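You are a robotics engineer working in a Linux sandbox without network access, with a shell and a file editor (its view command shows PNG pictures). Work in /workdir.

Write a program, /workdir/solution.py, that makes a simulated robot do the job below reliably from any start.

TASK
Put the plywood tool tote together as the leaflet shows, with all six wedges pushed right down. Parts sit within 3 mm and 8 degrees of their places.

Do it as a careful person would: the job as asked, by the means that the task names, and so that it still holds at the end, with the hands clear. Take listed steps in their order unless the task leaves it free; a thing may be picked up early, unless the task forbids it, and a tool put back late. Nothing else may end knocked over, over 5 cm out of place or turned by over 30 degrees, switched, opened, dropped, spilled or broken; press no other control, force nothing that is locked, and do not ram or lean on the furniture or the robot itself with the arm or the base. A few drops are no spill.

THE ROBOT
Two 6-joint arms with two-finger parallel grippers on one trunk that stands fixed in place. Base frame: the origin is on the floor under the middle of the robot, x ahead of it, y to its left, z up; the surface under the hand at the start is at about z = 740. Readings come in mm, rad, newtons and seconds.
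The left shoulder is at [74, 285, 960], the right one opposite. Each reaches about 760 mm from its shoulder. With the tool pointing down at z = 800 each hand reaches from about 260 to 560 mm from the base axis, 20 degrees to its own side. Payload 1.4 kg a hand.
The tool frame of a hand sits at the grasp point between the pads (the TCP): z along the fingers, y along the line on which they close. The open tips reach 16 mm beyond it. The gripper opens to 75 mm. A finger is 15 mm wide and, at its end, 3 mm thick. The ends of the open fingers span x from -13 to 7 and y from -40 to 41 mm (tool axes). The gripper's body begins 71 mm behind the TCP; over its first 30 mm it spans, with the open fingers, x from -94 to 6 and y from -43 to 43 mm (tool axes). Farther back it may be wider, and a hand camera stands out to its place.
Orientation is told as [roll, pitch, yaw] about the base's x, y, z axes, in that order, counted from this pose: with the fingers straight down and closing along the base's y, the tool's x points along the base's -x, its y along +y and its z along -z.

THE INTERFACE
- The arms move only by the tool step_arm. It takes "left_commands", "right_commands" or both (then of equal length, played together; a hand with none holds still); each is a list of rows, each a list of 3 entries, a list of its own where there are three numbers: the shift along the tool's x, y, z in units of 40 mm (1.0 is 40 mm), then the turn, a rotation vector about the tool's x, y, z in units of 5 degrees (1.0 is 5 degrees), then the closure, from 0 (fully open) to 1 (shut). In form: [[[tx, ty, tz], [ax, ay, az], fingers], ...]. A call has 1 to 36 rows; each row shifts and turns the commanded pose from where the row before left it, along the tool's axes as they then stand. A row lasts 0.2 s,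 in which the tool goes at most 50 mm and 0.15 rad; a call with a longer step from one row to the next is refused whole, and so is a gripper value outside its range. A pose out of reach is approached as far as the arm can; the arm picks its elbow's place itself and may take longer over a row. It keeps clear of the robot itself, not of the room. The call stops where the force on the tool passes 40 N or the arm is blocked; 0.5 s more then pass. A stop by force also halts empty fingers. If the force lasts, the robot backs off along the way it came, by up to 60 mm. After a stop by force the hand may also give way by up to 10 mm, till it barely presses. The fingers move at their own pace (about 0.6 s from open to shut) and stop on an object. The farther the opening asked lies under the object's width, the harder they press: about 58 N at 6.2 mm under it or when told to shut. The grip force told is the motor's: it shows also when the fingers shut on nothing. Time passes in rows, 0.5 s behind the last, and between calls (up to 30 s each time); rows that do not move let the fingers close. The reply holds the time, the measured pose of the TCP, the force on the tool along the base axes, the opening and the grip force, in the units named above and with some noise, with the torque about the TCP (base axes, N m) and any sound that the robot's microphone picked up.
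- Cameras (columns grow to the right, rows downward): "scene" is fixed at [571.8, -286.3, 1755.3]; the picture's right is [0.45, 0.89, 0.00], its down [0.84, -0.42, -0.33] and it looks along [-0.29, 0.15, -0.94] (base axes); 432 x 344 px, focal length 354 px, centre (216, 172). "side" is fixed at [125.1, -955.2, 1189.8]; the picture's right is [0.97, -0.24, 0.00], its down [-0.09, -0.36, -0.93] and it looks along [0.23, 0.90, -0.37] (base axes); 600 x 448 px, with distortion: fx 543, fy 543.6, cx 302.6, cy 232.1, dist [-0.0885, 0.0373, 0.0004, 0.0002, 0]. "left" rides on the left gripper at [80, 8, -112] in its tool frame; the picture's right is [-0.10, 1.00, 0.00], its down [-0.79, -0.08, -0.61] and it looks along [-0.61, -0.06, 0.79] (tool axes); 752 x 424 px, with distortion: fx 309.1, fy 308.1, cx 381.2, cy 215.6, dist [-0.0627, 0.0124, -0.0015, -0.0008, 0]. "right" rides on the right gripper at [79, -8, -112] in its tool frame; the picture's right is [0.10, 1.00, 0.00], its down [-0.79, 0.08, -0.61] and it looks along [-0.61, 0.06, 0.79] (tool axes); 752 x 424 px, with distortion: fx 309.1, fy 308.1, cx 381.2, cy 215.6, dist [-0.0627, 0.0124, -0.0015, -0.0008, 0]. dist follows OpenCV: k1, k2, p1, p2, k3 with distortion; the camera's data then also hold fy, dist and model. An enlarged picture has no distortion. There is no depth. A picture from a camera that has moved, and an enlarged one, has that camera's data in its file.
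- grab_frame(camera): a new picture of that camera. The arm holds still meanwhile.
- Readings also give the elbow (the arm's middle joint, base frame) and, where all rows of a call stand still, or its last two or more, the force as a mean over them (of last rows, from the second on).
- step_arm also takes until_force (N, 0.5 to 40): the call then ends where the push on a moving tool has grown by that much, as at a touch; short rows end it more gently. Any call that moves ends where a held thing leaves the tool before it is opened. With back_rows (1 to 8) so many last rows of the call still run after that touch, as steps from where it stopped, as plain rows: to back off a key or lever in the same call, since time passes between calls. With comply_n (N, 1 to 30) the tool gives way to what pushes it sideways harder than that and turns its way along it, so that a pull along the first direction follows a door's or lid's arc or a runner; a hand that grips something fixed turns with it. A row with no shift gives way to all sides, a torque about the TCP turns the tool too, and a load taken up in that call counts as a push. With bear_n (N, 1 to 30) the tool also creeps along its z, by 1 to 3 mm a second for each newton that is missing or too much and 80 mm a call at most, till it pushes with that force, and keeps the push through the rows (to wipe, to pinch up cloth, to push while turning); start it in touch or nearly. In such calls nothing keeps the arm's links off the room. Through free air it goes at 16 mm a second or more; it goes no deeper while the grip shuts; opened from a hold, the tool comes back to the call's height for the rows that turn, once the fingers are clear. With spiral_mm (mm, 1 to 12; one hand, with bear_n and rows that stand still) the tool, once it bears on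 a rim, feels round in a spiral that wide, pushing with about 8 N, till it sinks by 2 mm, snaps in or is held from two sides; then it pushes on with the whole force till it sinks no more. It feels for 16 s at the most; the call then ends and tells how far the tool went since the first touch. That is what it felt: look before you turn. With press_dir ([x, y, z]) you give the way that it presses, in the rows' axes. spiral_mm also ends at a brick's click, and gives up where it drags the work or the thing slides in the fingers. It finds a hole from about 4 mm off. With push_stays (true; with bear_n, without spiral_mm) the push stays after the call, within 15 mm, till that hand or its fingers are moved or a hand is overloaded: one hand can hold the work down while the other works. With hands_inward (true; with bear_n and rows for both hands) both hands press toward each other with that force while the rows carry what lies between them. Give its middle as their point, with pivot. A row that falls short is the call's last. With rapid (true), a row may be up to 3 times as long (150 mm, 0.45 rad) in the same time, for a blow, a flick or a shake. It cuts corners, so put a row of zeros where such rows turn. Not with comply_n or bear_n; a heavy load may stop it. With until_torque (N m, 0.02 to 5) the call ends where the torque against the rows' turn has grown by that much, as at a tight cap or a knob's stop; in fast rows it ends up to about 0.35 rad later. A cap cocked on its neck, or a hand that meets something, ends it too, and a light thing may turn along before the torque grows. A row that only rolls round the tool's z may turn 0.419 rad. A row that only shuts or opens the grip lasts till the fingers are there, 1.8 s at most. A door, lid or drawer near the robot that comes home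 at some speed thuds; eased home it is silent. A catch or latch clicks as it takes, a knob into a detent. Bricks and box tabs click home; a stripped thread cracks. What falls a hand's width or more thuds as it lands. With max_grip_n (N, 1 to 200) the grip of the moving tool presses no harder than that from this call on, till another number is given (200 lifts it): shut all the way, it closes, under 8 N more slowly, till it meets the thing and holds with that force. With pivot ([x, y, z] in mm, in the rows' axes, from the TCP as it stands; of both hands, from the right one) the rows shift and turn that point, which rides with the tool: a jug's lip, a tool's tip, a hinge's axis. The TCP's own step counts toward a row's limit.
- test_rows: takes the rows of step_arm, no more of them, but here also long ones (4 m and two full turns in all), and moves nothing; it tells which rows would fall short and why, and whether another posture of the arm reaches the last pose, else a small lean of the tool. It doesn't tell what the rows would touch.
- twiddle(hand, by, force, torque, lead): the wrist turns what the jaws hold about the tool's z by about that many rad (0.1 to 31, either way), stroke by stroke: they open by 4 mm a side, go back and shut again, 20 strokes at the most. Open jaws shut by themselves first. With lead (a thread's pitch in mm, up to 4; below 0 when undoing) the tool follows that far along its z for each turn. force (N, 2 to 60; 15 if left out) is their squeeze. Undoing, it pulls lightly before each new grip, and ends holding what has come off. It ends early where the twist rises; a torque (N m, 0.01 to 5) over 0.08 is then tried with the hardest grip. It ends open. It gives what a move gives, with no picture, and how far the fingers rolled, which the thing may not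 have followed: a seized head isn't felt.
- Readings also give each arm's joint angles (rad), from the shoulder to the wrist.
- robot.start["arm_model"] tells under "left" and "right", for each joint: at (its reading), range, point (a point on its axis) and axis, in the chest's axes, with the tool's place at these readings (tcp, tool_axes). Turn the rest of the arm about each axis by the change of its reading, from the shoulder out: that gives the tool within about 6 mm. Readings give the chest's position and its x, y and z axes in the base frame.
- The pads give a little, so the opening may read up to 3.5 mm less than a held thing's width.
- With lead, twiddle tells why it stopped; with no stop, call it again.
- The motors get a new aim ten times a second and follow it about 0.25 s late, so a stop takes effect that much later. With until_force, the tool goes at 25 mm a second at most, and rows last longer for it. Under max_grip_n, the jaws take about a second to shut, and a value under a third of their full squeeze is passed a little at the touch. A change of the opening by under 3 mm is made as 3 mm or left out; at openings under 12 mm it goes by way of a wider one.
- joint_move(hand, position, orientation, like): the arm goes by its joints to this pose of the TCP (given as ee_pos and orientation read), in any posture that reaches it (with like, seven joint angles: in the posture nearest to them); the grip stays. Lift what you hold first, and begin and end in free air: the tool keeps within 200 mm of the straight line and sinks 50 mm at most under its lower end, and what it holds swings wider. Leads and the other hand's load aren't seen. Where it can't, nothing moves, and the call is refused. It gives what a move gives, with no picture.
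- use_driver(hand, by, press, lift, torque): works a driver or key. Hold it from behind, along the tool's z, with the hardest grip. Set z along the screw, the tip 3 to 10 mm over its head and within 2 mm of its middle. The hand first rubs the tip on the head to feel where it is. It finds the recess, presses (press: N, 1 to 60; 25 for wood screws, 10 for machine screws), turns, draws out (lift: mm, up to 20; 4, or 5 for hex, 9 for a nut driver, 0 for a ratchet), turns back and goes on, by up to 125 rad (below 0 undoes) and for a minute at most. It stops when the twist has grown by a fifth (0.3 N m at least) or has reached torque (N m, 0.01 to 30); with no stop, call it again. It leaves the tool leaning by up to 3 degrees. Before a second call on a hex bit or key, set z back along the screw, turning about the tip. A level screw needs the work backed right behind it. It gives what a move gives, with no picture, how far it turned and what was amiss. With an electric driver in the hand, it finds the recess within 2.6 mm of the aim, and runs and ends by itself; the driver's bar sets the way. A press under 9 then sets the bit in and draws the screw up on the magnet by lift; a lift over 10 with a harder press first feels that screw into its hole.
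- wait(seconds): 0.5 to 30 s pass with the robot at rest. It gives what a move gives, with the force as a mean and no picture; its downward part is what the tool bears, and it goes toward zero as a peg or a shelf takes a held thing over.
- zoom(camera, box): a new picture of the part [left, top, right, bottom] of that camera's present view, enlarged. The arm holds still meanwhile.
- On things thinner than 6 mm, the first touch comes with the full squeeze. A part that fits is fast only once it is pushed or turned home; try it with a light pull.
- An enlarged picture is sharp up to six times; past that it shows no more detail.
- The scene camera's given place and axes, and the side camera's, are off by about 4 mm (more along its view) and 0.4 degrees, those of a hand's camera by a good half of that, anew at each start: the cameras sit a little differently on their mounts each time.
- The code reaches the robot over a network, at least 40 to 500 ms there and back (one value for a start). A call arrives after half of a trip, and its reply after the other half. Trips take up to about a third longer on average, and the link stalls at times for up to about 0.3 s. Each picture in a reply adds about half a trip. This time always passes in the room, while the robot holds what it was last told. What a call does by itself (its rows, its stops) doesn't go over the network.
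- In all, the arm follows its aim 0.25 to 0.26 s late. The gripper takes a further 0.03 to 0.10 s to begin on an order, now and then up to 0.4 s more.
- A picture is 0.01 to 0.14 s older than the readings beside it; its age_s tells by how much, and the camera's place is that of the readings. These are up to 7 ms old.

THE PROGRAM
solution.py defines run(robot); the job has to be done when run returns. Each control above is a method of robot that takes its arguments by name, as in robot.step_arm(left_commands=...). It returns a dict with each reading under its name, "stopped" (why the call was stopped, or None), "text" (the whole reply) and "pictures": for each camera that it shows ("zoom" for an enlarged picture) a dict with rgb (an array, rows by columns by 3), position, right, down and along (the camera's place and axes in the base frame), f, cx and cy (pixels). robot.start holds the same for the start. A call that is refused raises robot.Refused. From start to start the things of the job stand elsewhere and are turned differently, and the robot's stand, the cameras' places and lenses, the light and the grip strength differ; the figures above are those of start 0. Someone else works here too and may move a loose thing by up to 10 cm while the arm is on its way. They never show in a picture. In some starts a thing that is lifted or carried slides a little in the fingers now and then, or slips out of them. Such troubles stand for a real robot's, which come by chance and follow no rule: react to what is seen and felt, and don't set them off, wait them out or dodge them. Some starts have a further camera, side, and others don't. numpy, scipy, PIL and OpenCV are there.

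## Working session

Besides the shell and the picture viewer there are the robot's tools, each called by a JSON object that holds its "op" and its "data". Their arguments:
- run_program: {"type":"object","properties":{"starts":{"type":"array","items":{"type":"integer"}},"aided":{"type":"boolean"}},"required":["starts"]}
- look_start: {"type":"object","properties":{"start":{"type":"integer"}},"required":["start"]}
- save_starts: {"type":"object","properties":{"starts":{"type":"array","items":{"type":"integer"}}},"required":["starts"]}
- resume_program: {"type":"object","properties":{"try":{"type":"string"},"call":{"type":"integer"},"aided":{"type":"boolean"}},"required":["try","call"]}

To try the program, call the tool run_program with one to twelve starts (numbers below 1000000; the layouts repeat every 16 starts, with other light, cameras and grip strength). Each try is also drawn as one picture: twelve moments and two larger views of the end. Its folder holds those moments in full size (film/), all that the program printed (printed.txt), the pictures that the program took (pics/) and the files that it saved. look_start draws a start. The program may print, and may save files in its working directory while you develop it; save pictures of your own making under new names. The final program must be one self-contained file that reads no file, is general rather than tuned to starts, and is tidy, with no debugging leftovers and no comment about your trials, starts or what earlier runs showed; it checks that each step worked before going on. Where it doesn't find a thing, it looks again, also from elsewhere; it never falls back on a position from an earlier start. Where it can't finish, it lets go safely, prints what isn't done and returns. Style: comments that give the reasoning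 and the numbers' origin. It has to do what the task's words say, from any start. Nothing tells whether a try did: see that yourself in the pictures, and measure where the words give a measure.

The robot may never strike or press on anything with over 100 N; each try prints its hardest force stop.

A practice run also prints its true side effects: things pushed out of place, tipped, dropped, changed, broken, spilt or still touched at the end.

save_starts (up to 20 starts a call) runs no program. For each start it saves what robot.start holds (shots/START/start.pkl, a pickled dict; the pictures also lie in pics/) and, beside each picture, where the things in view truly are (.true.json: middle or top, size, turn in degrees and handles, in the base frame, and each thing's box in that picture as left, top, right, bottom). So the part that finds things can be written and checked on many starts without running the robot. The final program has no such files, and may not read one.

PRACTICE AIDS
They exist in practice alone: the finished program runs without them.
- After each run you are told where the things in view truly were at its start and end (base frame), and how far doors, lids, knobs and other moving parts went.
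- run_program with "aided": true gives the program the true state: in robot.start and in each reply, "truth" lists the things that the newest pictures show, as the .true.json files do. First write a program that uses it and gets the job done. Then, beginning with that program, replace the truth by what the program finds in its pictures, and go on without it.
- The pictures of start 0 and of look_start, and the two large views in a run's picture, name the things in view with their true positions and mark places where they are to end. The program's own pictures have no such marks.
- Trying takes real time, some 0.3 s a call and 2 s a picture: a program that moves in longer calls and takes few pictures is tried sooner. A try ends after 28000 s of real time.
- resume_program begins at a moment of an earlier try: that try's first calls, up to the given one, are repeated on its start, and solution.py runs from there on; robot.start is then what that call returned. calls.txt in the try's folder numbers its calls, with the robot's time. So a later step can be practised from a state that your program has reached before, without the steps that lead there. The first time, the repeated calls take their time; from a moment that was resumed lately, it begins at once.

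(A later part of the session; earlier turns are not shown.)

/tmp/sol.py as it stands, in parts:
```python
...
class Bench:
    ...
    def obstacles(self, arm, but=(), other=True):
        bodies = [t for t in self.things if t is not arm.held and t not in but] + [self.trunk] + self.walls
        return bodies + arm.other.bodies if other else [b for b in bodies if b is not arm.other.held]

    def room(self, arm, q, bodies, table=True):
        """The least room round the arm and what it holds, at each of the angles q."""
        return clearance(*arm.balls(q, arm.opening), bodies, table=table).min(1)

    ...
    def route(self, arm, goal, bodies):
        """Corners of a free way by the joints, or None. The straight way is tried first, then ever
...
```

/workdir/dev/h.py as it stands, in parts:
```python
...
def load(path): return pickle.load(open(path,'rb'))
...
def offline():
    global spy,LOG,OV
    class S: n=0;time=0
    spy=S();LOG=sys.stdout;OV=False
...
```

```bash
cd /workdir; cat src/k_job.py; cat dev/drive.py; cat build.py
```

```text
# ---------------------------------------------------------------------------
# Finding again what has been moved or dropped
# ---------------------------------------------------------------------------

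class Finder(Worker):
    def close_views(self, points):
        """Close pictures of the points: from above, and then from each free hand."""
        yield self.picture(self.scene, points, 60)
        for arm in sorted(self.arms, key=lambda a: -a.sign * points[:, 1].mean()):
            try:
                if not arm.held:
                    self.hand_view(arm, points, 200)
                    yield self.picture(arm.camera, points, 60)
            except Trouble:
                pass

    def is_there(self, part):
        for picture in self.close_views(apply(part.T, part.shape.outline)):
            count, share = self.fit([picture]).seen(part)
            if count >= 25 and not 0.4 < share < 0.6:
                return share > 0.5
        return True

    def find_in_seat(self, part):
        """Looks whether a part that has gone from beside an open seat has dropped into it, or part of the way."""
        seats = [seat for step in self.steps for seat in step if seat.shape is part.shape and not seat.part]
        seat = min(seats, key=lambda seat: norm(seat.at()[:3, 3] - part.T[:3, 3]), default=None)
        if seat is None or norm(seat.at()[:3, 3] - part.T[:3, 3]) > seat.depth + 40:
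            return False
        way, before = seat.facing(part), part.T
        guesses = [before] + [way.at(short) for short in np.arange(0, min(seat.depth, 60), 8)]
        points = np.vstack([apply(T, part.shape.outline) for T in (before, way.at())])
        for picture in itertools.islice(self.close_views(points), 1, None):
            found = []
            for part.T in guesses:
                fit = Fit([picture], [part], self.hiders() + [part], {part: loose(1.2 + 2.5 * np.abs(way.direction()), 3)}, 3)
                if fit.agrees([part], 25, 0.65) and offsets(part, way)[0].max() < seat.depth:
                    found.append((fit.score, part.T))
            if found:
                part.T = max(found, key=lambda f: f[0])[1]
                part.ride_on(seat.on)
                self.things.append(part)
                seat.part, seat.tries = part, 0
                return True
        part.T = before
        return False

    def find_on_table(self, part):
        """Looks for a panel or the bar round where it was, standing or lying."""
        area = around(part.T[:3, 3], 200)
        for picture in itertools.chain([self.overview()], self.hand_views(area, 165)):
            for R, height in LIES[part.shape]:
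                part.T = pose((*part.T[:2, 3], TABLE + height), R)
                if self.spot(picture, [part], area, (0, 2 * np.pi)):
                    return
        raise Trouble(f"the {part.name} is not to be found")

    def take_stock(self):
        overview = self.overview()
        for root in [self.floor, self.block, self.rest] + self.of(HOLDER):
            group = [root] + [thing for thing in self.group(root) if thing is not root]
            fit = self.fit([self.picture(self.scene, corners_of(group), 40)], {root: on_table(3, 1.5)})
            if not fit.agrees(group, 30, 0.5) and not fit.agrees([root], 30, 0.6):
                near, far = around(root.T[:3, 3], 130), around(root.T[:3, 3], 300)
                turns = heading(root.T) + np.array([-70, 70]) * DEG
                views = itertools.chain([(overview, near), (overview, far)], ((p, far) for p in self.hand_views(near, 165)))
                if not any(self.spot(picture, group, area, turns) for picture, area in views):
                    raise Trouble(f"the {root.name} is not to be seen")
        for part in [thing for thing in self.things if thing in self.doubted and thing.shape in GRASPS]:
            if part is not self.floor and not any(arm.held is part for arm in self.arms) and not self.is_there(part):
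                say("LOST", part.name, part.T[:3, 3].round())
                self.lose(part)
        while self.missing:
            part = self.missing[0]
            if part.shape is WEDGE:     # the search for one may have turned up another as well
                count = 7 - sum(other.shape is WEDGE for other in self.missing)
                if len(self.of(WEDGE)) < count and not self.find_in_seat(part):
                    self.find_wedges(part.T[:3, 3], count)
            elif not self.find_in_seat(part):
                self.find_on_table(part)
            say("FOUND", self.things[-1].name, self.things[-1].T[:3, 3].round(), self.things[-1].T[2, :3].round(1))
            self.missing.pop(0)
        self.doubted = set()


# ---------------------------------------------------------------------------
# The whole job
# ---------------------------------------------------------------------------

# A smooth run takes some 40 steps; these limits only end one that gets nowhere.
MOST_STEPS, MOST_TROUBLES, MOST_IN_A_ROW = 200, 25, 4


class Job(Finder):
    upset = 0       # steps that have gone wrong in a row
    troubles = 0    # and in all

    def take_next(self):
        part, seat, cost, arm, grasp, way = self.next_move()
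        say("=====", seat.kind, seat.at()[:3, 3].round(), "part", part.T[:3, 3].round(), arm.side, round(cost, 1), *(("left", way.left, "ask", way.cost,
            "lean", round(angle_between((way.at() @ grasp["T"])[:3, 2], -Z) / DEG)) if way else ("PASS",)), "w", grasp["width"])
        arm.goal, arm.tries = seat, 0
        self.take(arm, part, grasp, 66 if part.parent is self.floor and part.shape is not WEDGE else 32)
        if way is None:
            self.pass_on(arm, [seat])

    def pass_on(self, arm, seats):
        """Passes the held part to the other hand, if that can bring it to one of the seats. Returns whether it has."""
        part, other = arm.held, arm.other
        meeting = part.shape is not WEDGE and seats and not other.held and self.meeting(arm, part, part.local, seats)
        if not meeting:
            return False
        q, grasp, other.goal = meeting
        say("  PASSING", forward(q, arm.foot)[0][:3, 3].round(), (q / DEG).round(), "w", grasp["width"])
        self.travel(arm, q)
        self.check_seen(self.watch(arm), [part], part.name)
        arm.busy, other.tries = True, arm.tries
        self.close_on(other, part, grasp)
        part.parent, part.local = other.hand, other.lie
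        other.held, other.way_out = part, None
        self.release(arm)
        self.watch(other, slip=2)
        self.park(arm)
        return True

    def set_down(self, arm):
        """Puts what the arm holds into the seat that it is meant for or, failing that, where it can be taken anew."""
        part, arm.tries = arm.held, arm.tries + 1
        if arm.tries == 3 and arm.goal.kind == "wedge":     # what it is to hold may have slid over its hole
            for seat in self.steps[4] if arm.goal.on is self.bar else self.steps[0]:
                if seat.part:
                    seat.part.home = None
        places = self.places_to_lay(part.shape)
        for seats in [[arm.goal]] * (arm.tries <= 2) + (places if arm.tries <= 3 else places[::-1]):
            seat, way = next(((seat, way) for seat in seats for way in [self.bring(arm, seat)] if way), (None, None))
            if way:
                break
            if arm.tries <= 4 and self.pass_on(arm, seats):
                return
        else:
            raise Trouble(f"the {part.name} can't be put anywhere")
        say("  way", way.kind, "left", way.left, "ask", way.cost)
        arm.failures.append(way.at() @ inv(part.local))     # till it has worked
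        try:
            eyes = self.feed(arm, way)
            arm.failures.pop()
        except Trouble:
            # A part that is in its joint would drag the tote along if it were drawn out; it is let go and pressed home.
            if not (arm.has_hold() and way.depth and offsets(part, way)[0].min() < way.gates[-1] - 5):
                raise
            arm.relax()
            eyes = []
        part.ride_on(way.on if way.on.shape else None)
        self.release(arm)
        for other in itertools.chain(*self.steps):
            if other is seat:
                seat.part, seat.tries = part, seat.tries * (seat.part is part)
            elif other.part is part:
                other.part = None
        right_in = self.inspect(arm, part, seat, eyes)
        self.withdraw(arm.other)
        if seat.part and right_in and not (way.left and part.shape is WEDGE):      # that one hasn't been pushed yet
            part.home = seat.facing(part).local
        if seat.kind == "block" and not right_in and offsets(part, seat.facing(part))[0].max() > 4:
            self.inspect(self.press(part, seat, 4), part, seat)

    def drive_home(self, seat):
        """Works on a part that is in its seat but not right in. If that is of no use, it is taken out again."""
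        part, seat.tries = seat.part, seat.tries + 1
        pushed_by_hand = seat.kind in ("end", "bar")
        if seat.tries > len(seat.pushes) and not pushed_by_hand:
            seat.part = None
        elif self.inspect(None if pushed_by_hand else self.press(part, seat, seat.pushes[seat.tries - 1]), part, seat):
            part.home = seat.facing(part).local
        elif pushed_by_hand:
            plan = self.plan([part], [seat], 0.6).get((part, seat))
            if plan is None:
                raise Trouble(f"the {part.name} can't be pushed right in")
            _, arm, grasp, _ = plan
            arm.goal, arm.tries = seat, 0
            self.take(arm, part, grasp, 0)

    def drag_back(self):
        """Slides the tote back to where its floor lay, which leaves the hands most room and reach.
        It is drawn by a tenon, or by an end once that is wedged."""
        way = difference(self.floor_place, self.floor.T)
        moves = [twisted(self.floor.T, way * share) @ inv(self.floor.T) for share in (0.5, 1)]
        handles = [self.floor] + [seat.part for seat in self.steps[0] if all(wedge.is_done() for wedge in self.steps[1])]
        options = []
        for arm, part in itertools.product(self.arms, handles):
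            grasps = GRASPS[part.shape]
            hands, wide = part.T @ grasps["T"], grasps["width"] + grasps["gape"]
            stages = [(backed(move @ hands, back), wide) for move in moves for back in (0, grasps["depth"] + 15)]
            costs = (self.rate_taking(arm, part, grasps, 0.3) + grasps["cost"] + self.shunning(arm, hands) +
                     self.rate(arm, stages, self.obstacles(arm, self.group(self.floor), other=False), 0.3))
            options.append((costs.min(), arm, part, grasps[costs.argmin()]))
        cost, arm, part, grasp = min(options, key=lambda option: option[0])
        say("DRAG", way[:2].round(), round(way[5] / DEG), arm.side, part.name, round(cost, 1))
        if cost == np.inf:
            return
        self.close_on(arm, part, grasp)
        before = arm.hand.T
        stopped = arm.line(moves[-1] @ before, 6, 0.6, 3)
        arm.relax()
        gone = difference(arm.hand.T @ inv(before) @ self.floor.T, self.floor.T)
        self.floor.T = twisted(self.floor.T, gone * (1, 1, 0, 0, 0, 1))
        self.release(arm)
        must(stopped)
        self.take_stock()

    def regroup(self):
        """Gets the hands out of the work and looks at the whole bench again."""
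        for arm in self.arms:
            if arm.held and arm.gap < 4:
                part, arm.held = arm.held, None
                self.lose(part)
            elif arm.held and not arm.has_hold():       # it has turned in the fingers, and is only laid down
                arm.grasp["width"], arm.tries = arm.gap + 1, 3
        for arm in sorted(self.arms, key=lambda a: a.held is None):
            self.withdraw(arm)
            if arm.held:
                self.watch(arm, whole=True, slip=2)
        self.take_stock()
        way = difference(self.floor_place, self.floor.T)
        if (norm(way[:3]) > 25 or abs(way[5]) > 12 * DEG) and not any(arm.held for arm in self.arms):
            self.drag_back()

    def review(self):
        """A last look at the tote from either side. Returns whether every part is still in its place."""
        for arm in self.arms:
            points = corners_of(self.group(self.floor))
            self.hand_view(arm, points[arm.sign * (points[:, 1] - self.floor.T[1, 3]) > 0], 240)
        self.doubted &= set(self.group(self.floor))
        if self.doubted:
            say("DOUBTED", [(t.name, t.T[:3, 3].round()) for t in self.doubted])
            self.take_stock()
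        return not self.open_seats()

    def step(self):
        """Does the next thing that there is to do. Returns whether the tote is finished."""
        holding = [arm for arm in self.arms if arm.held]
        unfinished = [seat for seat in self.open_seats() if seat.part]
        if not self.steps:
            self.survey()
            self.steps = self.seats()
        elif self.upset:
            self.regroup()
        elif holding:
            self.set_down(holding[0])
        elif unfinished:
            self.drive_home(unfinished[0])
        elif not self.open_seats():
            return self.review()
        elif self.doubted:
            say("DOUBTED", [(t.name, t.T[:3, 3].round()) for t in self.doubted])
            self.regroup()
        else:
            self.take_next()
        return False

    def attempt(self, action):
        """Runs the action and notes whether it has gone wrong; a fit that breaks down counts as that, too."""
        try:
            result, self.upset = action(), 0
            return result
        except (Trouble, self.robot.Refused, ValueError) as trouble:
            say("TROUBLE", trouble)
            print(f"Hitch: {trouble}.")
            self.upset, self.troubles = self.upset + 1, self.troubles + 1
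            return None

    def stand_down(self):
        """Lays down what is still held, and takes the hands away."""
        for arm in self.arms * 3:
            self.attempt(lambda: self.withdraw(arm))
            if arm.held and arm.gap > 4:
                arm.tries = max(arm.tries, 3)
                self.attempt(lambda: self.set_down(arm))
        for arm in self.arms:
            if arm.held:        # no place will take it: it is lowered onto whatever is under it
                drop = next(mm for mm in range(0, 900, 2) if clearance(
                    corners_of([arm.held])[None] - mm * Z, np.zeros(len(arm.held.shape.corners)), self.obstacles(arm)).min() < 3)
                self.attempt(lambda: arm.line(shifted(arm.hand.T, -drop * Z), 6))
                arm.held.ride_on(None)
                arm.held = None
                self.attempt(lambda: arm.set_opening(75))
        for arm in self.arms * 2:
            self.attempt(lambda: self.park(arm, 105))

    def work(self):
        finished = False
        for _ in range(MOST_STEPS):
            finished = self.attempt(self.step)
            if finished or self.upset >= MOST_IN_A_ROW or self.troubles >= MOST_TROUBLES:
                break
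        self.stand_down()
        if finished:
            print("The tote is together and all six wedges are down.")
        else:
            left = [seat.kind for step in self.steps for seat in step if not seat.is_done()]
            left = [kind for k, kind in enumerate(left) if kind != "bar" or "bar" in left[:k]]
            print("Not done: " + (", ".join(left) or "the last check" if self.steps else "the parts were not all found") + ".")


def run(robot):
    Job(robot).work()
"""dev driver: runs the job with checkpoints; settings in /workdir/dev/cfg.py"""
import h
from h import *
class Enough(Exception): pass
def run(robot):
    cfg={};exec(open('/workdir/dev/cfg.py').read(),cfg)
    h.OV=cfg.get('OV',True)
    h.VERBOSE=cfg.get('VERBOSE',False)
    lib.MOST_TROUBLES=cfg.get('TROUBLES',25)
    robot=begin(robot)
    step=Job.step;n=[0]
    def stepped(job):
        if job.steps: keep(f'ck_{robot.n}',job);say('CHECKPOINT',robot.n,'cpu',round(time.process_time()))
        n[0]+=1
        if n[0]>cfg.get('STEPS',999): raise Enough('steps used')
        try: return step(job)
        except ValueError: say(traceback.format_exc());raise
    Job.step=stepped
    drop=cfg.get('DROP',{}).get(int(os.getcwd().split('start')[-1].split('_')[0]))
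    if drop:
        bring=Worker.bring;seen=[]
        def dropping(job,arm,seat):
            if seat.kind==drop[0] and arm.held not in seen:
                seen.append(arm.held)
                if len(seen)==drop[1]:
                    way=job.best_way(arm,seat);T=shifted(way.at(way.depth+15),60*Z+4*way.aside())@inv(arm.held.local)
                    q=arm.reach(T,2)
                    if not spare(q)>0: q=arm.angles(shifted(T,-20*Z))
                    job.make_room(arm,[T])
                    c=np.array([arm.q]+job.route(arm,q,job.obstacles(arm)));g=np.r_[0,np.cumsum(travel_time(c[1:],c[:-1]))];u=g[-1]*drop[2]
                    job.go_by(arm,list(c[1:][g[1:]<u])+[np.array([np.interp(u,g,x) for x in c.T])])
                    say('DEV DROP',arm.held.T[:3,3].round());arm.set_opening(40);arm.set_opening(0);raise Trouble('dev drop')
            return bring(job,arm,seat)
        Worker.bring=dropping
    def main():
        if cfg.get('RESUME'):
            job=load(cfg['RESUME']);attach(job,robot);patch(job);robot.n=int(cfg['RESUME'].split('_')[-1][:-4]);job.troubles=0
        else: job=Job(robot)
        if cfg.get('EXP'): exec(open(cfg['EXP']).read(),{**vars(h),'job':job,'robot':robot});return
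        job.work();keep(f'end_{robot.n}',job)
    guarded(main)
"""build.py [out] : one self-contained file from src/*.py, without the say() statements"""
import ast,glob,re,sys
parts=[]
for f in sorted(glob.glob('/workdir/src/*.py')):
    s=open(f).read();lines=s.split('\n');drop=set()
    for node in ast.walk(ast.parse(s)):
        if isinstance(node,ast.Expr) and isinstance(node.value,ast.Call) and getattr(node.value.func,'id','')=='say':
            drop|=set(range(node.lineno-1,node.end_lineno))
    parts.append('\n'.join(l for i,l in enumerate(lines) if i not in drop).strip('\n'))
text=re.sub(r'\n{4,}','\n\n\n','\n\n\n'.join(parts))+'\n'
compile(text,'solution.py','exec');assert 'say(' not in text
open(sys.argv[1] if len(sys.argv)>1 else '/workdir/solution.py','w').write(text)
print(text.count('\n'),'lines; longest',max(map(len,text.split('\n'))))
```

```bash
cd /workdir; cat dev/h.py; cat sl lg; W=200 ./lg 034_start22 715 | tail -20; ls runs/034_start22 | grep -v '^[opf][0-9]' | tail -70 | tr '\n' ' '
```

```text
"""dev harness: records calls, saves overlays of fits, checkpoints"""
import lib,copyreg,traceback,io
from lib import *
_names={id(v):k for k,v in vars(lib).items() if isinstance(v,Shape)}
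for i,s in enumerate(FINGERS): _names[id(s)]=f'FINGERS[{i}]'
for i,s in enumerate(LINKS): _names[id(s)]=f'LINKS[{i}]'
def _shape(n): return eval(n,vars(lib))
copyreg.pickle(Shape,lambda s:(_shape,(_names[id(s)],)))
def _shape_name(s): return _names.get(id(s))
def _none(): return None
class Spy:
    def __init__(s,robot):
        s.robot=robot;s.start=robot.start;s.Refused=robot.Refused;s.n=0;s.time=robot.start['time'];s.last=robot.start;s.truth=robot.start.get('truth');s.log=[];s.worst=0
    def __reduce__(s): return (_none,())
    def __getattr__(s,name):
        f=getattr(s.robot,name)
        def call(**k):
            s.n+=1
            r=f(**k);s.time=r.get('time',s.time)
            if 'left_ee_pos' in r: s.last=r
            if r.get('truth') is not None and r.get('pictures'): s.truth=r['truth']
            if r.get('stopped'): say('  !! stopped:',r['stopped'])
            t=r.get('text','')
            for line in t.splitlines():
                if 'sound' in line.lower() or 'hear' in line.lower(): say('  !! ',line[:150])
            s.log.append((s.n,name,k,{a:b for a,b in r.items() if a not in('pictures','truth')}))
            return r
        return call
spy=None;LOG=None;OV=True;count=[0]
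def say(*a):
    LOG.write(f'[{spy.n:4d} {spy.time:6.1f}] '+' '.join(str(x) for x in a)+'\n');LOG.flush()
lib.say=say
_fit=Bench.fit
def fit(self,pictures,free=None,tries=2,**k):
    before={t:t.T for t in self.things+[a.hand for a in self.arms]};t0=time.process_time()
    pre=dumps((self,pictures,free,tries,k)) if OV=='keep' else None
    f=_fit(self,pictures,free,tries,**k)
    count[0]+=1;tag=f'{spy.n:04d}_{count[0]%10}'
    txt=[]
    for b in f.free:
        if b in before:
            d=difference(b.T,before[b])
            if norm(d[:3])>1 or norm(d[3:])>DEG: txt.append(f'{b.name[:5]}:{d[:3].round(1).tolist()}{(d[3:]/DEG).round(1).tolist()}'.replace(' ',''))
    sup=' '.join(f'{b.name[:3]}{f.seen(b)[0]}/{f.seen(b)[1]*100:.0f}' for b in f.shown if f.seen(b)[0]>8 and (f.seen(b)[1]<.6 or (free and b in free) or b.name=='floor'))
    say(f'  fit {tag} {"".join(p.camera.name[0] for p in pictures)} {time.process_time()-t0:.1f}s',' '.join(txt),'|',sup)
    if OV:
        ims=[overlay(f,i) for i in range(len(pictures))]
        h=max(i.shape[0] for i in ims)
        cv2.imwrite(f'o{tag}.jpg',np.hstack([np.pad(i,((0,h-i.shape[0]),(0,0),(0,0))) for i in ims])[...,::-1],[1,88])
        if pre: open(f'f{tag}.pkl','wb').write(pre)
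    return f
Bench.fit=fit
def _pic(camera,rgb,f,centre,dist,size):
    d={'f':f[0],'fy':f[1],'cx':centre[0]+.5,'cy':centre[1]+.5,'dist':dist,'size':size}
    if rgb is not None: d['rgb']=cv2.imdecode(rgb,1)
    return Picture(d,camera)
copyreg.pickle(Picture,lambda p:(_pic,(p.camera,None if p.rgb is None else cv2.imencode('.png',p.rgb)[1],p.f,p.centre,p.dist,p.size)))
def dumps(x): return pickle.dumps(x)
def keep(name,x): open(name+'.pkl','wb').write(dumps(x))
def load(path): return pickle.load(open(path,'rb'))
def attach(job,robot):
    job.robot=robot
    for a in job.arms: a.robot=robot
def begin(robot):
    global spy,LOG
    spy=Spy(robot);LOG=open('log.txt','w');return spy
def offline():
    global spy,LOG,OV
    class S: n=0;time=0
    spy=S();LOG=sys.stdout;OV=False
_picture=Bench.picture
PICS=[]
def picture(self,*a,**k):
    p=_picture(self,*a,**k)
    if OV=='keep': keep(f'p{spy.n:04d}',(self,p,a,k))
    return p
Bench.picture=picture
def guarded(f):
    try: f()
    except Exception:
        say(traceback.format_exc());print(traceback.format_exc().strip().splitlines()[-1][:200])
    keep('calls',spy.log)

_run=Arm.run
def run_(self,path):
    r=_run(self,path)
    if VERBOSE: say('      ran',len(path),'lag',((self.aim-self.q)/DEG).round(2),'F',spy.last[self.side+'_wrist_force'])
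    return r
VERBOSE=False
Arm.run=run_

def patch(job):
    for a in job.arms:
        for k,v in dict(joints=None,failures=[],push=np.zeros(6),grasp=None,goal=None,tries=0,way_out=None,lie=a.held and a.held.local).items(): a.__dict__.setdefault(k,v)
    if not hasattr(job,'table_top'):
        feet=corners_of([job.block]+job.of(HOLDER));job.table_top=np.array([(feet[:,0].min(),feet[:,1].min()-190),(760,feet[:,1].max()+190)]);job.floor_place=job.floor.T
    if not getattr(job,'walls',0):
        feet=corners_of([job.block]+job.of(HOLDER));job.walls=[Body("wall", WALL, pose(Y * y)) for y in (feet[:, 1].min() - 460, feet[:, 1].max() + 460)]
    job.__dict__.setdefault('waiting',None);job.__dict__.setdefault('missing',[]);job.__dict__.setdefault('doubted',set())
    if getattr(job,'steps',0) and not hasattr(job.steps[0][0],'kind'): job.steps=job.seats()
def surveyed(s):
    b=load(sorted(glob.glob(f'/workdir/runs/02[01]_start{s}/ck_*.pkl'))[0]);patch(b);return b
#!/bin/bash
# sl run [from] : very short log
W=130 /workdir/lg $1 ${2:-0} | grep -v -e "in hand" -e CHECKP -e " gap " -e "take miss" -e " way " | sed -e 's/\[\[/[/;s/\]\]/]/;s/doubt with other/d/' | awk '{ if ($0 ~ / at \[/ && $0 !~ /left at/) {s=$0; sub(/.* at /,"",s); sub(/\] .*/,"]",s); printf "%s", s} else if ($0 ~ /left at/) {s=$0; sub(/.*left at /,"",s); sub(/\] .*\(/,"] (",s); printf " left%s", s} else if ($0 ~ /\] d /) {s=$0; sub(/.*\] d /,"",s); printf " d%s ", s} else {printf "\n%s ", $0}}' | cut -c1-${C:-300}; echo
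#!/bin/bash
# lg run [from-call] : short log
f=$(ls -d /workdir/runs/$1* | head -1)/log.txt
grep -v " fit " $f | grep -v " ran " | awk -v a=${2:-0} -F'[][ ]+' '($2+0>=a || $0 !~ /^\[/)' | cut -c1-${W:-150} | sed -e "s/  */ /g" -e "s/ bias.*//" -e "s/\(0\.[0-9][0-9]\)[0-9]*/\1/g"
[ 716 1085.1] in hand [ 0.2 -0. -0.7 -0.1 0.5 0.1] (45, 1.0)
[ 716 1085.1] at [0.4] [[0.8, -0.7, 0.0]] [0.5 1.3 0.2]
[ 721 1089.6] left at [0.1] [[0.1, -0.5, 0.0]] [ 0.1 0.4 -0.2] (75, 1.0)
[ 721 1089.6] CHECKPOINT 721 cpu 219
[ 726 1097.4] TROUBLE the left arm has no free way
[ 727 1114.1] TROUBLE the left arm has no free way
calls.pkl calls.txt ck_106.pkl ck_134.pkl ck_143.pkl ck_172.pkl ck_184.pkl ck_19.pkl ck_217.pkl ck_227.pkl ck_239.pkl ck_264.pkl ck_275.pkl ck_287.pkl ck_30.pkl ck_316.pkl ck_326.pkl ck_351.pkl ck_362.pkl ck_402.pkl ck_413.pkl ck_453.pkl ck_46.pkl ck_462.pkl ck_496.pkl ck_507.pkl ck_511.pkl ck_525.pkl ck_550.pkl ck_57.pkl ck_588.pkl ck_599.pkl ck_647.pkl ck_659.pkl ck_683.pkl ck_69.pkl ck_694.pkl ck_721.pkl ck_79.pkl ck_96.pkl end_727.pkl film film.png log.txt pics printed.txt solution.py 
```

```bash
cd /workdir/dev; cat > t50.py <<'E'
import h
from h import *
offline()
job=load('/workdir/runs/034_start22/end_727.pkl')
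for a in job.arms:
    print(a.side,(a.q/DEG).round(), a.opening)
    goal=np.array([a.sign*105,-20,105,85,0,0])*DEG
    for b in job.obstacles(a):
        r=job.room(a,np.array([a.q,goal]),[b],table=False)
        if r.min()<30: print('  ',b.name,b.T[:3,3].round(),r.round())
    for sw in (15,40,60,80,105):
        g=goal.copy();g[0]=a.sign*sw*DEG
        print(sw,job.room(a,g,job.obstacles(a)).round(),job.route(a,g,job.obstacles(a)) is not None)
print([w.T[1,3] for w in job.walls],job.table_top)
E
python t50.py; tail -8 ../runs/034_start22/calls.txt | cut -c1-200; cat ../runs/034_start22/printed.txt
```

```text
left [-54.  27.  78.  60.  18.  78.] 75
15 [30.] True
40 [30.] True
60 [4.] True
80 [2.] True
105 [30.] True
right [-105.  -20.  104.   85.    1.   -1.] 75
15 [30.] True
40 [30.] True
60 [30.] True
80 [30.] True
105 [30.] True
[np.float64(-987.5380554184079), np.float64(763.1859692595035)] [[ 256.08 -703.54]
 [ 760.    391.19]]
720 1089.8 s zoom
721 1090.0 s zoom
722 1093.3 s step_arm
723 1093.4 s grab_frame
724 1095.2 s step_arm
725 1097.4 s step_arm
726 1097.5 s grab_frame
727 1114.1 s step_arm
Hitch: dev drop.
Hitch: the left arm has no free way.
Hitch: the left arm has no free way.
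The tote is together and all six wedges are down.
```

```bash
cd /workdir; W=220 ./lg 034_start25 0 | tail -48
```

```text
[ 133 269.2] doubt with other 0.20
[ 137 273.8] in hand [ 1.8 0.2 0.4 -0.3 -0. 0.3] (238, 0.92)
[ 137 273.8] at [52.3 52.6] [[-0.0, 0.3, -14.1], [-0.0, 0.3, -13.9]] [-0.2 -0.4 0.2]
[ 140 278.3] in hand [ 1.7 0.2 0.5 -0.3 0.1 0.3] (218, 0.89)
[ 140 278.3] at [45.9 45.8] [[-0.0, -0.6, -1.9], [-0.0, -0.6, -2.2]] [ 0.3 0.2 -0. ]
[ 145 286.9] in hand [ 1.4 0. 0.3 0. -0. 0.2] (190, 0.90)
[ 145 286.9] at [ 9.3 10.2] [[-0.0, -0.4, 0.7], [-0.0, -0.4, 0.4]] [ 0.3 -3.2 0.9]
[ 148 291.3] in hand [ 1.2 0.1 0.2 -0.3 -0. 0.4] (193, 0.88)
[ 148 291.3] at [0.1 0.2] [[-0.0, -0.3, 1.1], [-0.0, -0.3, 0.9]] [ 0.2 -0.3 0.1]
[ 153 298.4] left at [0.3 0.3] [[-0.0, -0.3, 0.5], [-0.0, -0.3, 0.3]] [ 0.2 -0.1 -0. ] (319, 0.88)
[ 155 303.4] CHECKPOINT 155 cpu 40
[ 155 303.4] ===== end [465. 264. 740.] part [485. 480. 749.] left 1.7 left 0 ask 0.0 lean 40 w 9.0
[ 163 319.5] take miss 1.31 [ 2.54 -1.03 -0.38 0.21 0.31 -0.04]
[ 165 322.7] take miss 0.28 [ 0.26 -0.43 0.3 -0.03 0.04 -0.08]
[ 166 324.8] gap 8.6
[ 168 327.1] in hand [ 0.5 -0.2 0. 0.2 0.1 0. ] (77, 0.76)
[ 168 327.1] CHECKPOINT 168 cpu 41
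[ 169 329.8] DEV DROP [493. 441. 834.]
[ 171 332.4] TROUBLE dev drop
[ 171 332.4] CHECKPOINT 171 cpu 41
[ 172 332.4] in hand [ 0.8 0. 0.4 0.4 -0.8 -1.4] (70, 0.6)
[ 174 338.8] TROUBLE the left hand hasn't got to its aim
[ 174 338.8] CHECKPOINT 174 cpu 41
[ 175 338.8] in hand [-10.8 -1.1 0.1 -1. 28. -1.2] (59, 0.72)
[ 182 349.2] CHECKPOINT 182 cpu 45
[ 184 359.0] TROUBLE the left hand hasn't got to its aim
[ 184 359.0] CHECKPOINT 184 cpu 45
[ 185 359.0] in hand [-11. -0.5 -0.6 -1.6 29. -0.2] (59, 0.59)
[ 197 380.2] CHECKPOINT 197 cpu 47
[ 199 384.6] in hand [-10.5 -0.5 -0.7 -1.6 28.5 0.2] (60, 0.58)
[ 201 388.2] TROUBLE the left hand hasn't got to its aim
[ 201 388.2] CHECKPOINT 201 cpu 47
[ 202 388.2] in hand [-13.3 -1.2 1.2 -1.1 49.9 -1.1] (66, 0.66)
[ 204 395.1] TROUBLE the left hand hasn't got to its aim
[ 204 395.1] CHECKPOINT 204 cpu 48
[ 205 395.1] in hand [-21.8 -1.3 12.6 -1.8 99. -0.5] (69, 0.65)
[ 216 415.8] CHECKPOINT 216 cpu 52
[ 216 415.8] PASSING [ 366. 72. 1073.] [-17. 5. 92. 64. -33. -98.] w 9.0
[ 219 426.6] in hand [-21.9 -0.4 12.4 -1.3 99.3 2.1] (68, 0.73)
[ 222 434.8] TROUBLE the right hand hasn't got to its aim
[ 222 434.8] CHECKPOINT 222 cpu 53
[ 223 434.8] in hand [-23.7 -0.7 12.4 -1.4 100.1 1. ] (71, 0.74)
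[ 226 442.8] TROUBLE the left hand hasn't got to its aim
[ 226 442.8] TROUBLE the end can't be put anywhere
[ 226 442.8] TROUBLE the end can't be put anywhere
[ 226 442.8] TROUBLE the end can't be put anywhere
[ 229 451.9] !! heard: thud, thud
[ 230 454.3] !! heard: thud
```

```bash
cd /workdir; ls shots | tr '\n' ' '; ls shots/0 shots/0/pics; python - <<'E'
import cv2,numpy as np,glob
ims=[cv2.imread(glob.glob(f'/workdir/shots/{s}/pics/*scene.png')[0]) for s in range(16)]
ims=[cv2.resize(i,(432,344)) for i in ims]
cv2.imwrite('/workdir/tmp/m.png',np.vstack([np.hstack(ims[r*4:r*4+4]) for r in range(4)]))
E
```

```text
0 1 10 11 12 13 14 15 2 3 4 5 6 7 8 9 shots/0:
pics
start.pkl

shots/0/pics:
000_left.json
000_left.png
000_left.true.json
000_right.json
000_right.png
000_right.true.json
000_scene.json
000_scene.png
000_scene.true.json
000_side.json
000_side.png
000_side.true.json
```

View /workdir/tmp/m.png

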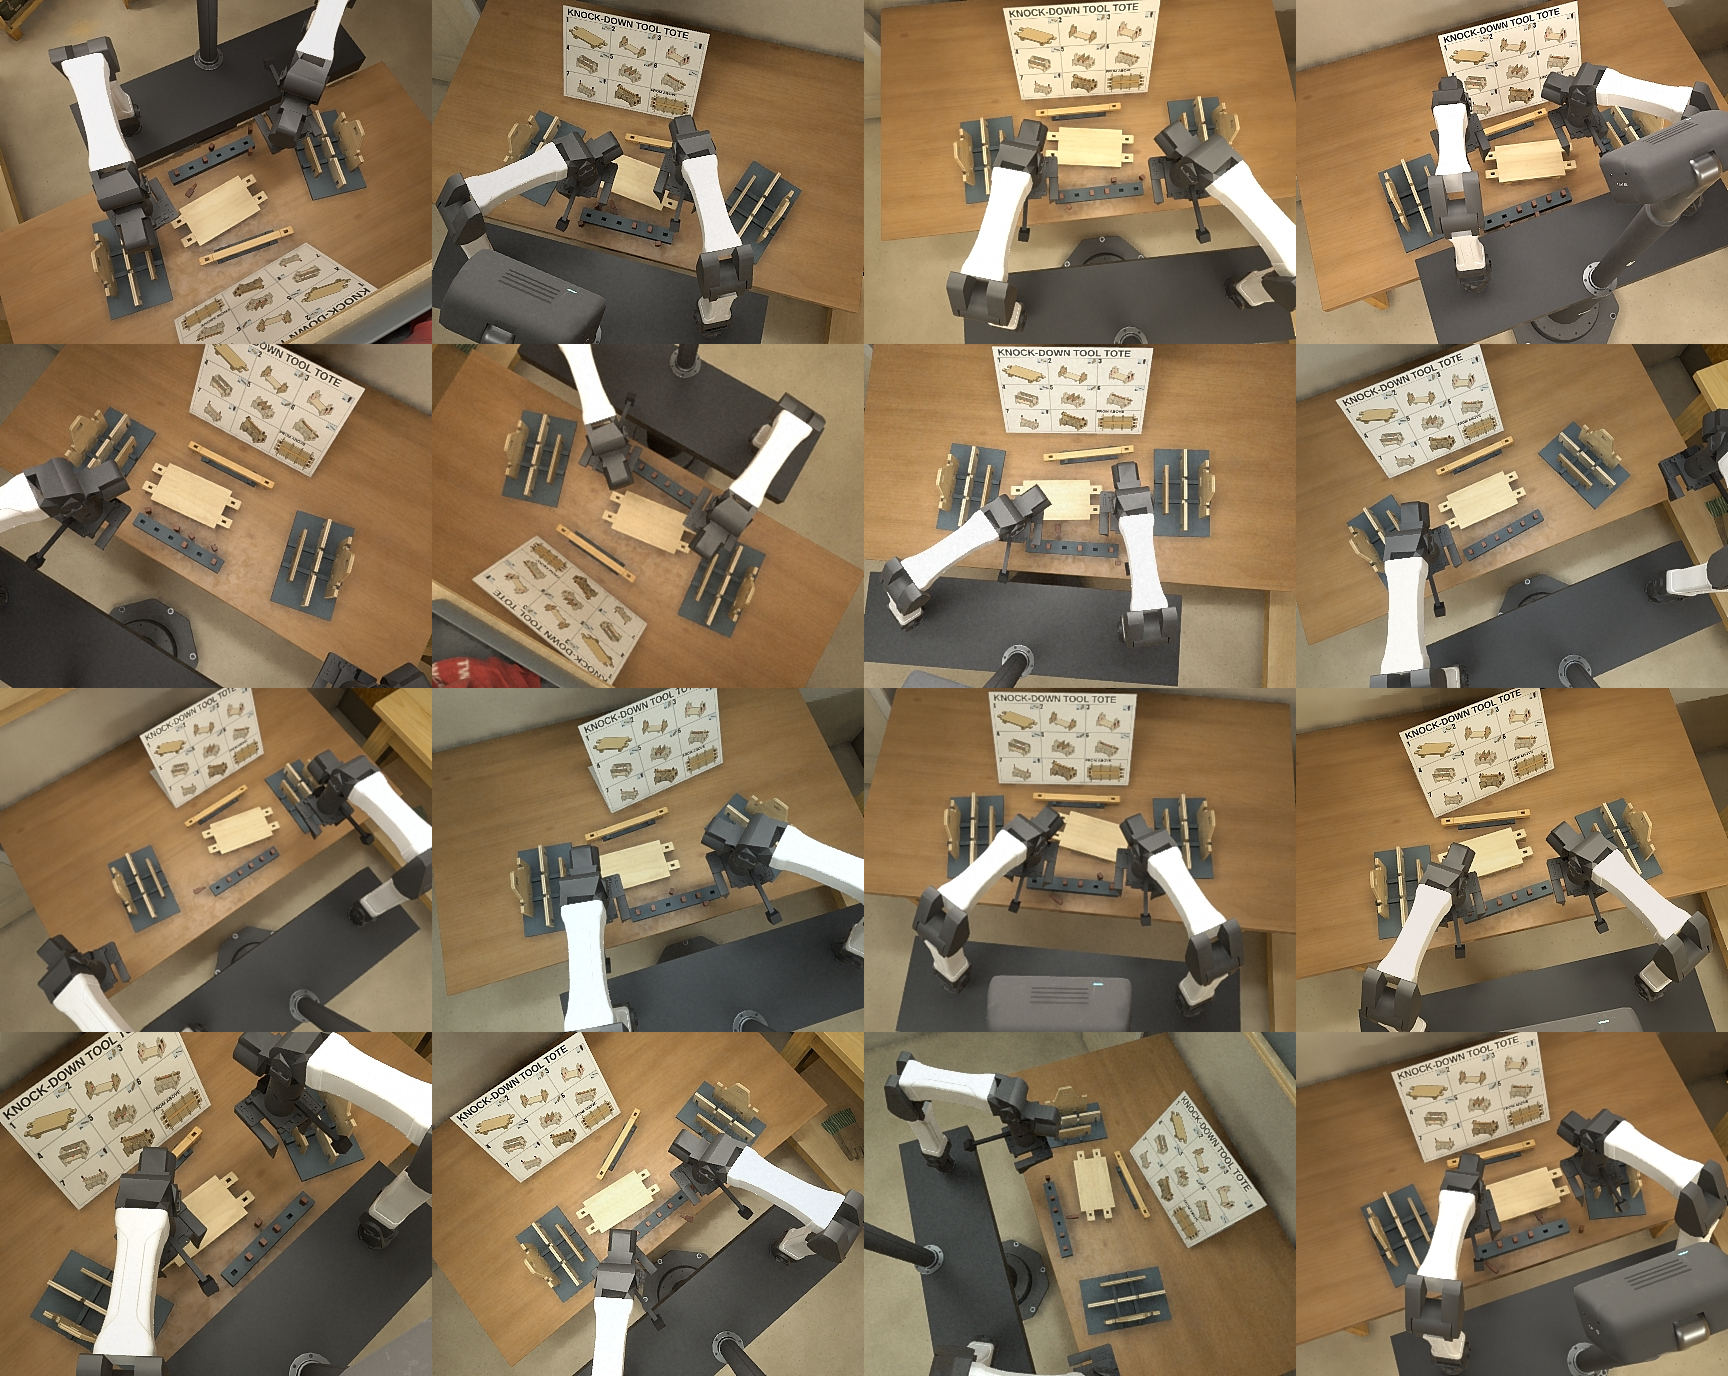

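```bash
cd /workdir; python dev/ed.py 2>/dev/null; cat dev/ed.py; cat mont.py; cd runs/034_start25; ls o017* o018* o019* o020* o021* o022* | tr '\n' ' '; python - <<'E'
import cv2,numpy as np,glob
fs=[sorted(glob.glob(f'o{n:04d}*'))[-1] for n in (168,172,175,185,199,202,205,219,223)]
ims=[cv2.resize(cv2.imread(f),(600,338)) for f in fs]
cv2.imwrite('/workdir/tmp/m.png',np.vstack([np.hstack(ims[r*3:r*3+3]) for r in range(3)]))
E
```

```text
def sub(f,a,b):
    f='/workdir/'+f if f.endswith('.py') else '/workdir/src/'+f+'.py'
    s=open(f).read(); assert s.count(a)==1,(f,s.count(a),a); open(f,'w').write(s.replace(a,b))
import sys
from PIL import Image, ImageDraw
def mont(files, out, cols=2, scale=1.0, label=True):
    ims=[Image.open(f).convert('RGB') for f in files]
    ims=[im.resize((int(im.width*scale),int(im.height*scale)),Image.LANCZOS) for im in ims]
    w=max(i.width for i in ims);h=max(i.height for i in ims)
    rows=(len(ims)+cols-1)//cols
    M=Image.new('RGB',(w*cols,h*rows))
    for k,im in enumerate(ims):
        if label: ImageDraw.Draw(im).text((3,3),files[k].split('/')[-1],fill=(0,255,0))
        M.paste(im,((k%cols)*w,(k//cols)*h))
    M.save(out)
if __name__=='__main__':
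    mont(sys.argv[4:],sys.argv[1],int(sys.argv[2]),float(sys.argv[3]))
o0172_3.jpg o0175_4.jpg o0175_5.jpg o0178_6.jpg o0179_7.jpg o0180_8.jpg o0181_9.jpg o0182_0.jpg o0185_1.jpg o0188_2.jpg o0189_3.jpg o0190_4.jpg o0191_5.jpg o0192_6.jpg o0193_7.jpg o0194_8.jpg o0199_9.jpg o0202_0.jpg o0202_1.jpg o0205_2.jpg o0205_3.jpg o0208_4.jpg o0209_5.jpg o0210_6.jpg o0211_7.jpg o0212_8.jpg o0213_9.jpg o0215_0.jpg o0216_1.jpg o0219_2.jpg o0223_3.jpg 
```

View /workdir/tmp/m.png

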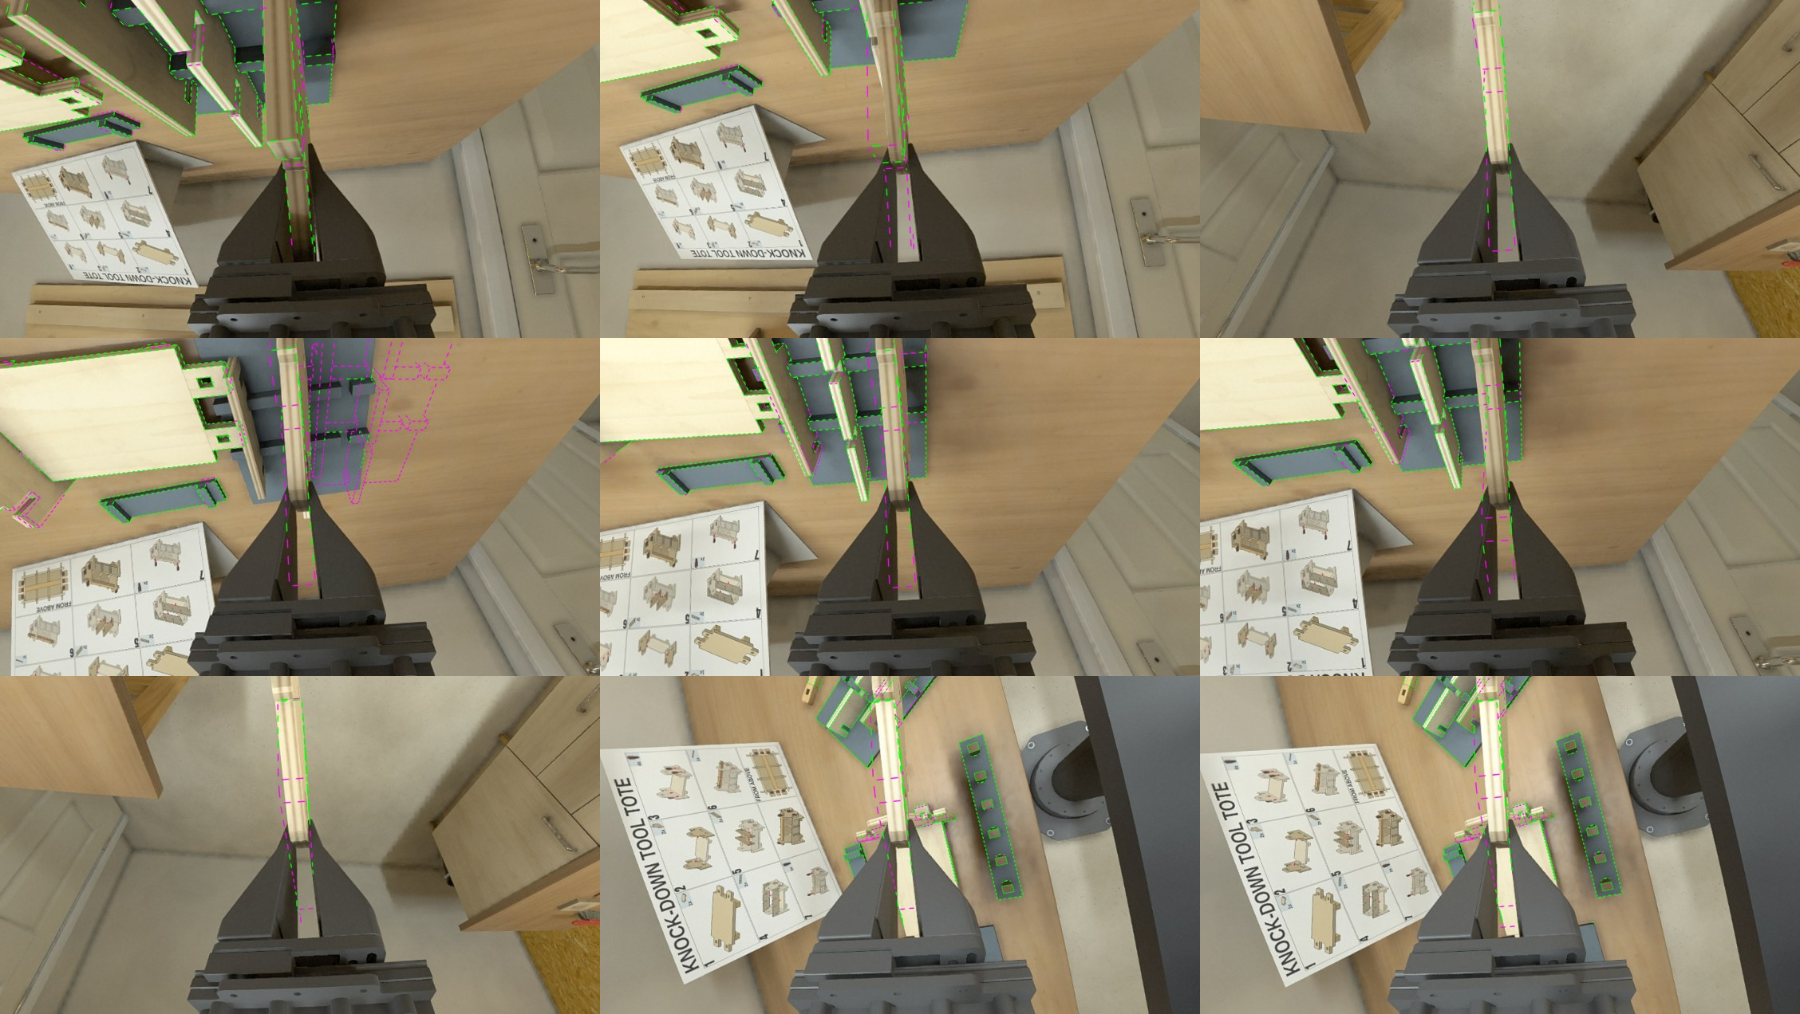

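```bash
cd /workdir; W=220 ./lg 034_start31 190 | tail -30; cat dev/t41.py; python - <<'E'
import pickle
L=pickle.load(open('/workdir/runs/034_start31/calls.pkl','rb'))
for n,name,k,r in L:
    if 203<=n<=212:
        rows=k.get('left_commands') or k.get('right_commands') or []
        print(n,name,list(k)[:1],len(rows),rows and rows[-1][2],r.get('time'),r.get('stopped'),r.get('left_finger_gap'),r.get('right_finger_gap'),r.get('left_ee_pos'),r.get('right_ee_pos'))
E
```

```text
[ 204 282.0] TROUBLE the end is not to be found
[ 204 282.0] CHECKPOINT 204 cpu 51
[ 261 340.0] TROUBLE the end is not to be found
from h import *
import sys
c=load(f'/workdir/runs/{sys.argv[1]}/calls.pkl');side=sys.argv[4]
for n,name,a,r in c:
    if int(sys.argv[2])<=n<=int(sys.argv[3]):
        print(n,name,{k:(len(v) if 'comm' in k else v) for k,v in a.items()},r.get('time'),r.get(side+'_ee_pos'),r.get(side+'_finger_gap'),r.get(side+'_gripper_force'),r.get(side+'_wrist_force'),r.get('stopped'))
203 grab_frame ['camera'] 0 [] None None None None None None
204 zoom ['camera'] 0 [] None None None None None None
205 step_arm ['left_commands'] 17 0.0 287.2 None 74.4 24.6 [19.2, 465.0, 1047.4] [16.1, -464.5, 1047.4]
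206 grab_frame ['camera'] 0 [] None None None None None None
207 zoom ['camera'] 0 [] None None None None None None
208 zoom ['camera'] 0 [] None None None None None None
209 zoom ['camera'] 0 [] None None None None None None
210 zoom ['camera'] 0 [] None None None None None None
211 zoom ['camera'] 0 [] None None None None None None
212 zoom ['camera'] 0 [] None None None None None None
```

```bash
cd /workdir; W=220 ./lg 034_start31 125 | head -24; cd dev; python t41.py 034_start31 138 152 right; cd ..; python mont.py tmp/m.png 2 1.0 runs/034_start31/film/$(ls runs/034_start31/film | tail -2 | head -1) runs/034_start17/film/$(ls runs/034_start17/film | tail -2 | head -1); ls runs/034_start31/film
```

```text
[ 126 187.9] doubt with other 0.21
[ 130 191.6] in hand [ 0.6 0.1 0.4 -0.1 0.2 0.1] (254, 0.87)
[ 130 191.6] at [54. 54.1] [[-0.0, 5.7, -15.2], [-0.0, 5.7, -14.4]] [-0.8 -0.4 0.1]
[ 133 195.1] in hand [ 0.5 0.1 0.4 -0.1 0.2 0.1] (234, 0.92)
[ 133 195.1] at [43.2 43.2] [[0.0, 1.6, -5.1], [-0.0, 1.6, -4.8]] [-0.3 -0.4 -0. ]
[ 136 198.3] in hand [ 0.7 0.1 0.5 -0.1 0.1 0.2] (229, 0.90)
[ 136 198.3] at [42.5 42.7] [[0.0, -0.8, -2.6], [0.0, -0.8, -2.7]] [ 0.1 -0.1 0.2]
[ 141 205.2] in hand [ 0.8 0. 0.3 -0.2 0. 0.2] (205, 0.83)
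[ 141 205.2] at [5.9 6.6] [[0.0, -0.4, 0.5], [0.0, -0.4, 0.4]] [ 0.1 -3.1 0.6]
[ 144 208.6] in hand [ 1. -0.1 0.5 -0.4 -0.1 0.1] (203, 0.85)
[ 144 208.6] at [-0.1 -0. ] [[-0.0, -0.2, 0.4], [-0.0, -0.2, 0.4]] [-0.1 0. 0.1]
[ 149 214.3] left at [ 0.1 -0. ] [[-0.0, -0.3, 0.4], [0.0, -0.3, 0.3]] [ 0.1 -0.1 -0.1] (258, 0.87)
[ 151 218.1] CHECKPOINT 151 cpu 40
[ 151 218.1] ===== end [447. 98. 740.] part [439. 405. 749.] left 1.7 left 0 ask 0.0 lean 40 w 9.0
[ 159 237.8] take miss 1.33 [ 2.6 -0.27 -1.19 -0.04 0.17 -0.28]
[ 162 242.7] take miss 0.16 [ 0.3 -0.09 0.41 -0.1 -0.07 0.06]
[ 163 244.1] gap 8.6
[ 165 246.1] in hand [ 0.1 -0.2 0.7 0.1 -0.1 -0.2] (64, 0.67)
[ 165 246.1] CHECKPOINT 165 cpu 46
[ 166 249.3] TROUBLE the end has slipped out
[ 166 249.3] CHECKPOINT 166 cpu 46
[ 167 249.9] !! stopped: stopped in row 1 (left hand): the held thing left the tool; the commanded pose is now the measured one
[ 168 250.7] TROUBLE stopped in row 1 (left hand): the held thing left the tool; the commanded pose is now the measured one
[ 168 250.7] CHECKPOINT 168 cpu 46
138 step_arm {'right_commands': 5} 202.5 [443.1, -149.9, 845.2] 8.6 53.4 [-0.6, -0.8, 1.3] None
139 step_arm {'right_commands': 10} 205.2 [442.4, -111.2, 846.5] 8.6 52.7 [1.0, -1.1, -0.7] None
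140 grab_frame {'camera': 'right'} None None None None None None
141 zoom {'camera': 'left', 'box': [0, 0, 752, 424]} None None None None None None
142 step_arm {'right_commands': 9} 208.6 [441.9, -98.2, 846.3] 8.6 52.5 [-0.1, -4.6, 2.2] None
143 grab_frame {'camera': 'right'} None None None None None None
144 zoom {'camera': 'left', 'box': [0, 0, 752, 424]} None None None None None None
145 step_arm {'right_commands': 2} 210.6 [442.2, -100.9, 846.5] 8.6 53.1 [1.3, -0.7, -0.8] None
146 step_arm {'right_commands': 1} 211.7 [441.7, -99.8, 846.4] 24.6 0.0 [-0.8, -0.1, 0.1] None
147 step_arm {'right_commands': 10} 214.3 [411.2, -103.7, 921.1] 24.6 0.1 [1.0, 0.8, 0.5] None
148 grab_frame {'camera': 'right'} None None None None None None
149 zoom {'camera': 'left', 'box': [0, 0, 752, 424]} None None None None None None
150 step_arm {'left_commands': 2} 216.4 [411.2, -103.7, 921.3] 24.6 0.1 [0.1, -0.3, 1.0] None
151 step_arm {'left_commands': 5} 218.1 [411.3, -103.7, 921.4] 24.6 0.1 [0.6, 0.4, 0.4] None
152 step_arm {'left_commands': 15} 227.0 [411.4, -103.4, 921.9] 24.6 0.0 [0.9, -0.3, -0.3] None
00_0s.png
01_19s.png
02_37s.png
03_59s.png
04_86s.png
05_113s.png
06_135s.png
07_176s.png
08_209s.png
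09_261s.png
10_287s.png
11_346s.png
```

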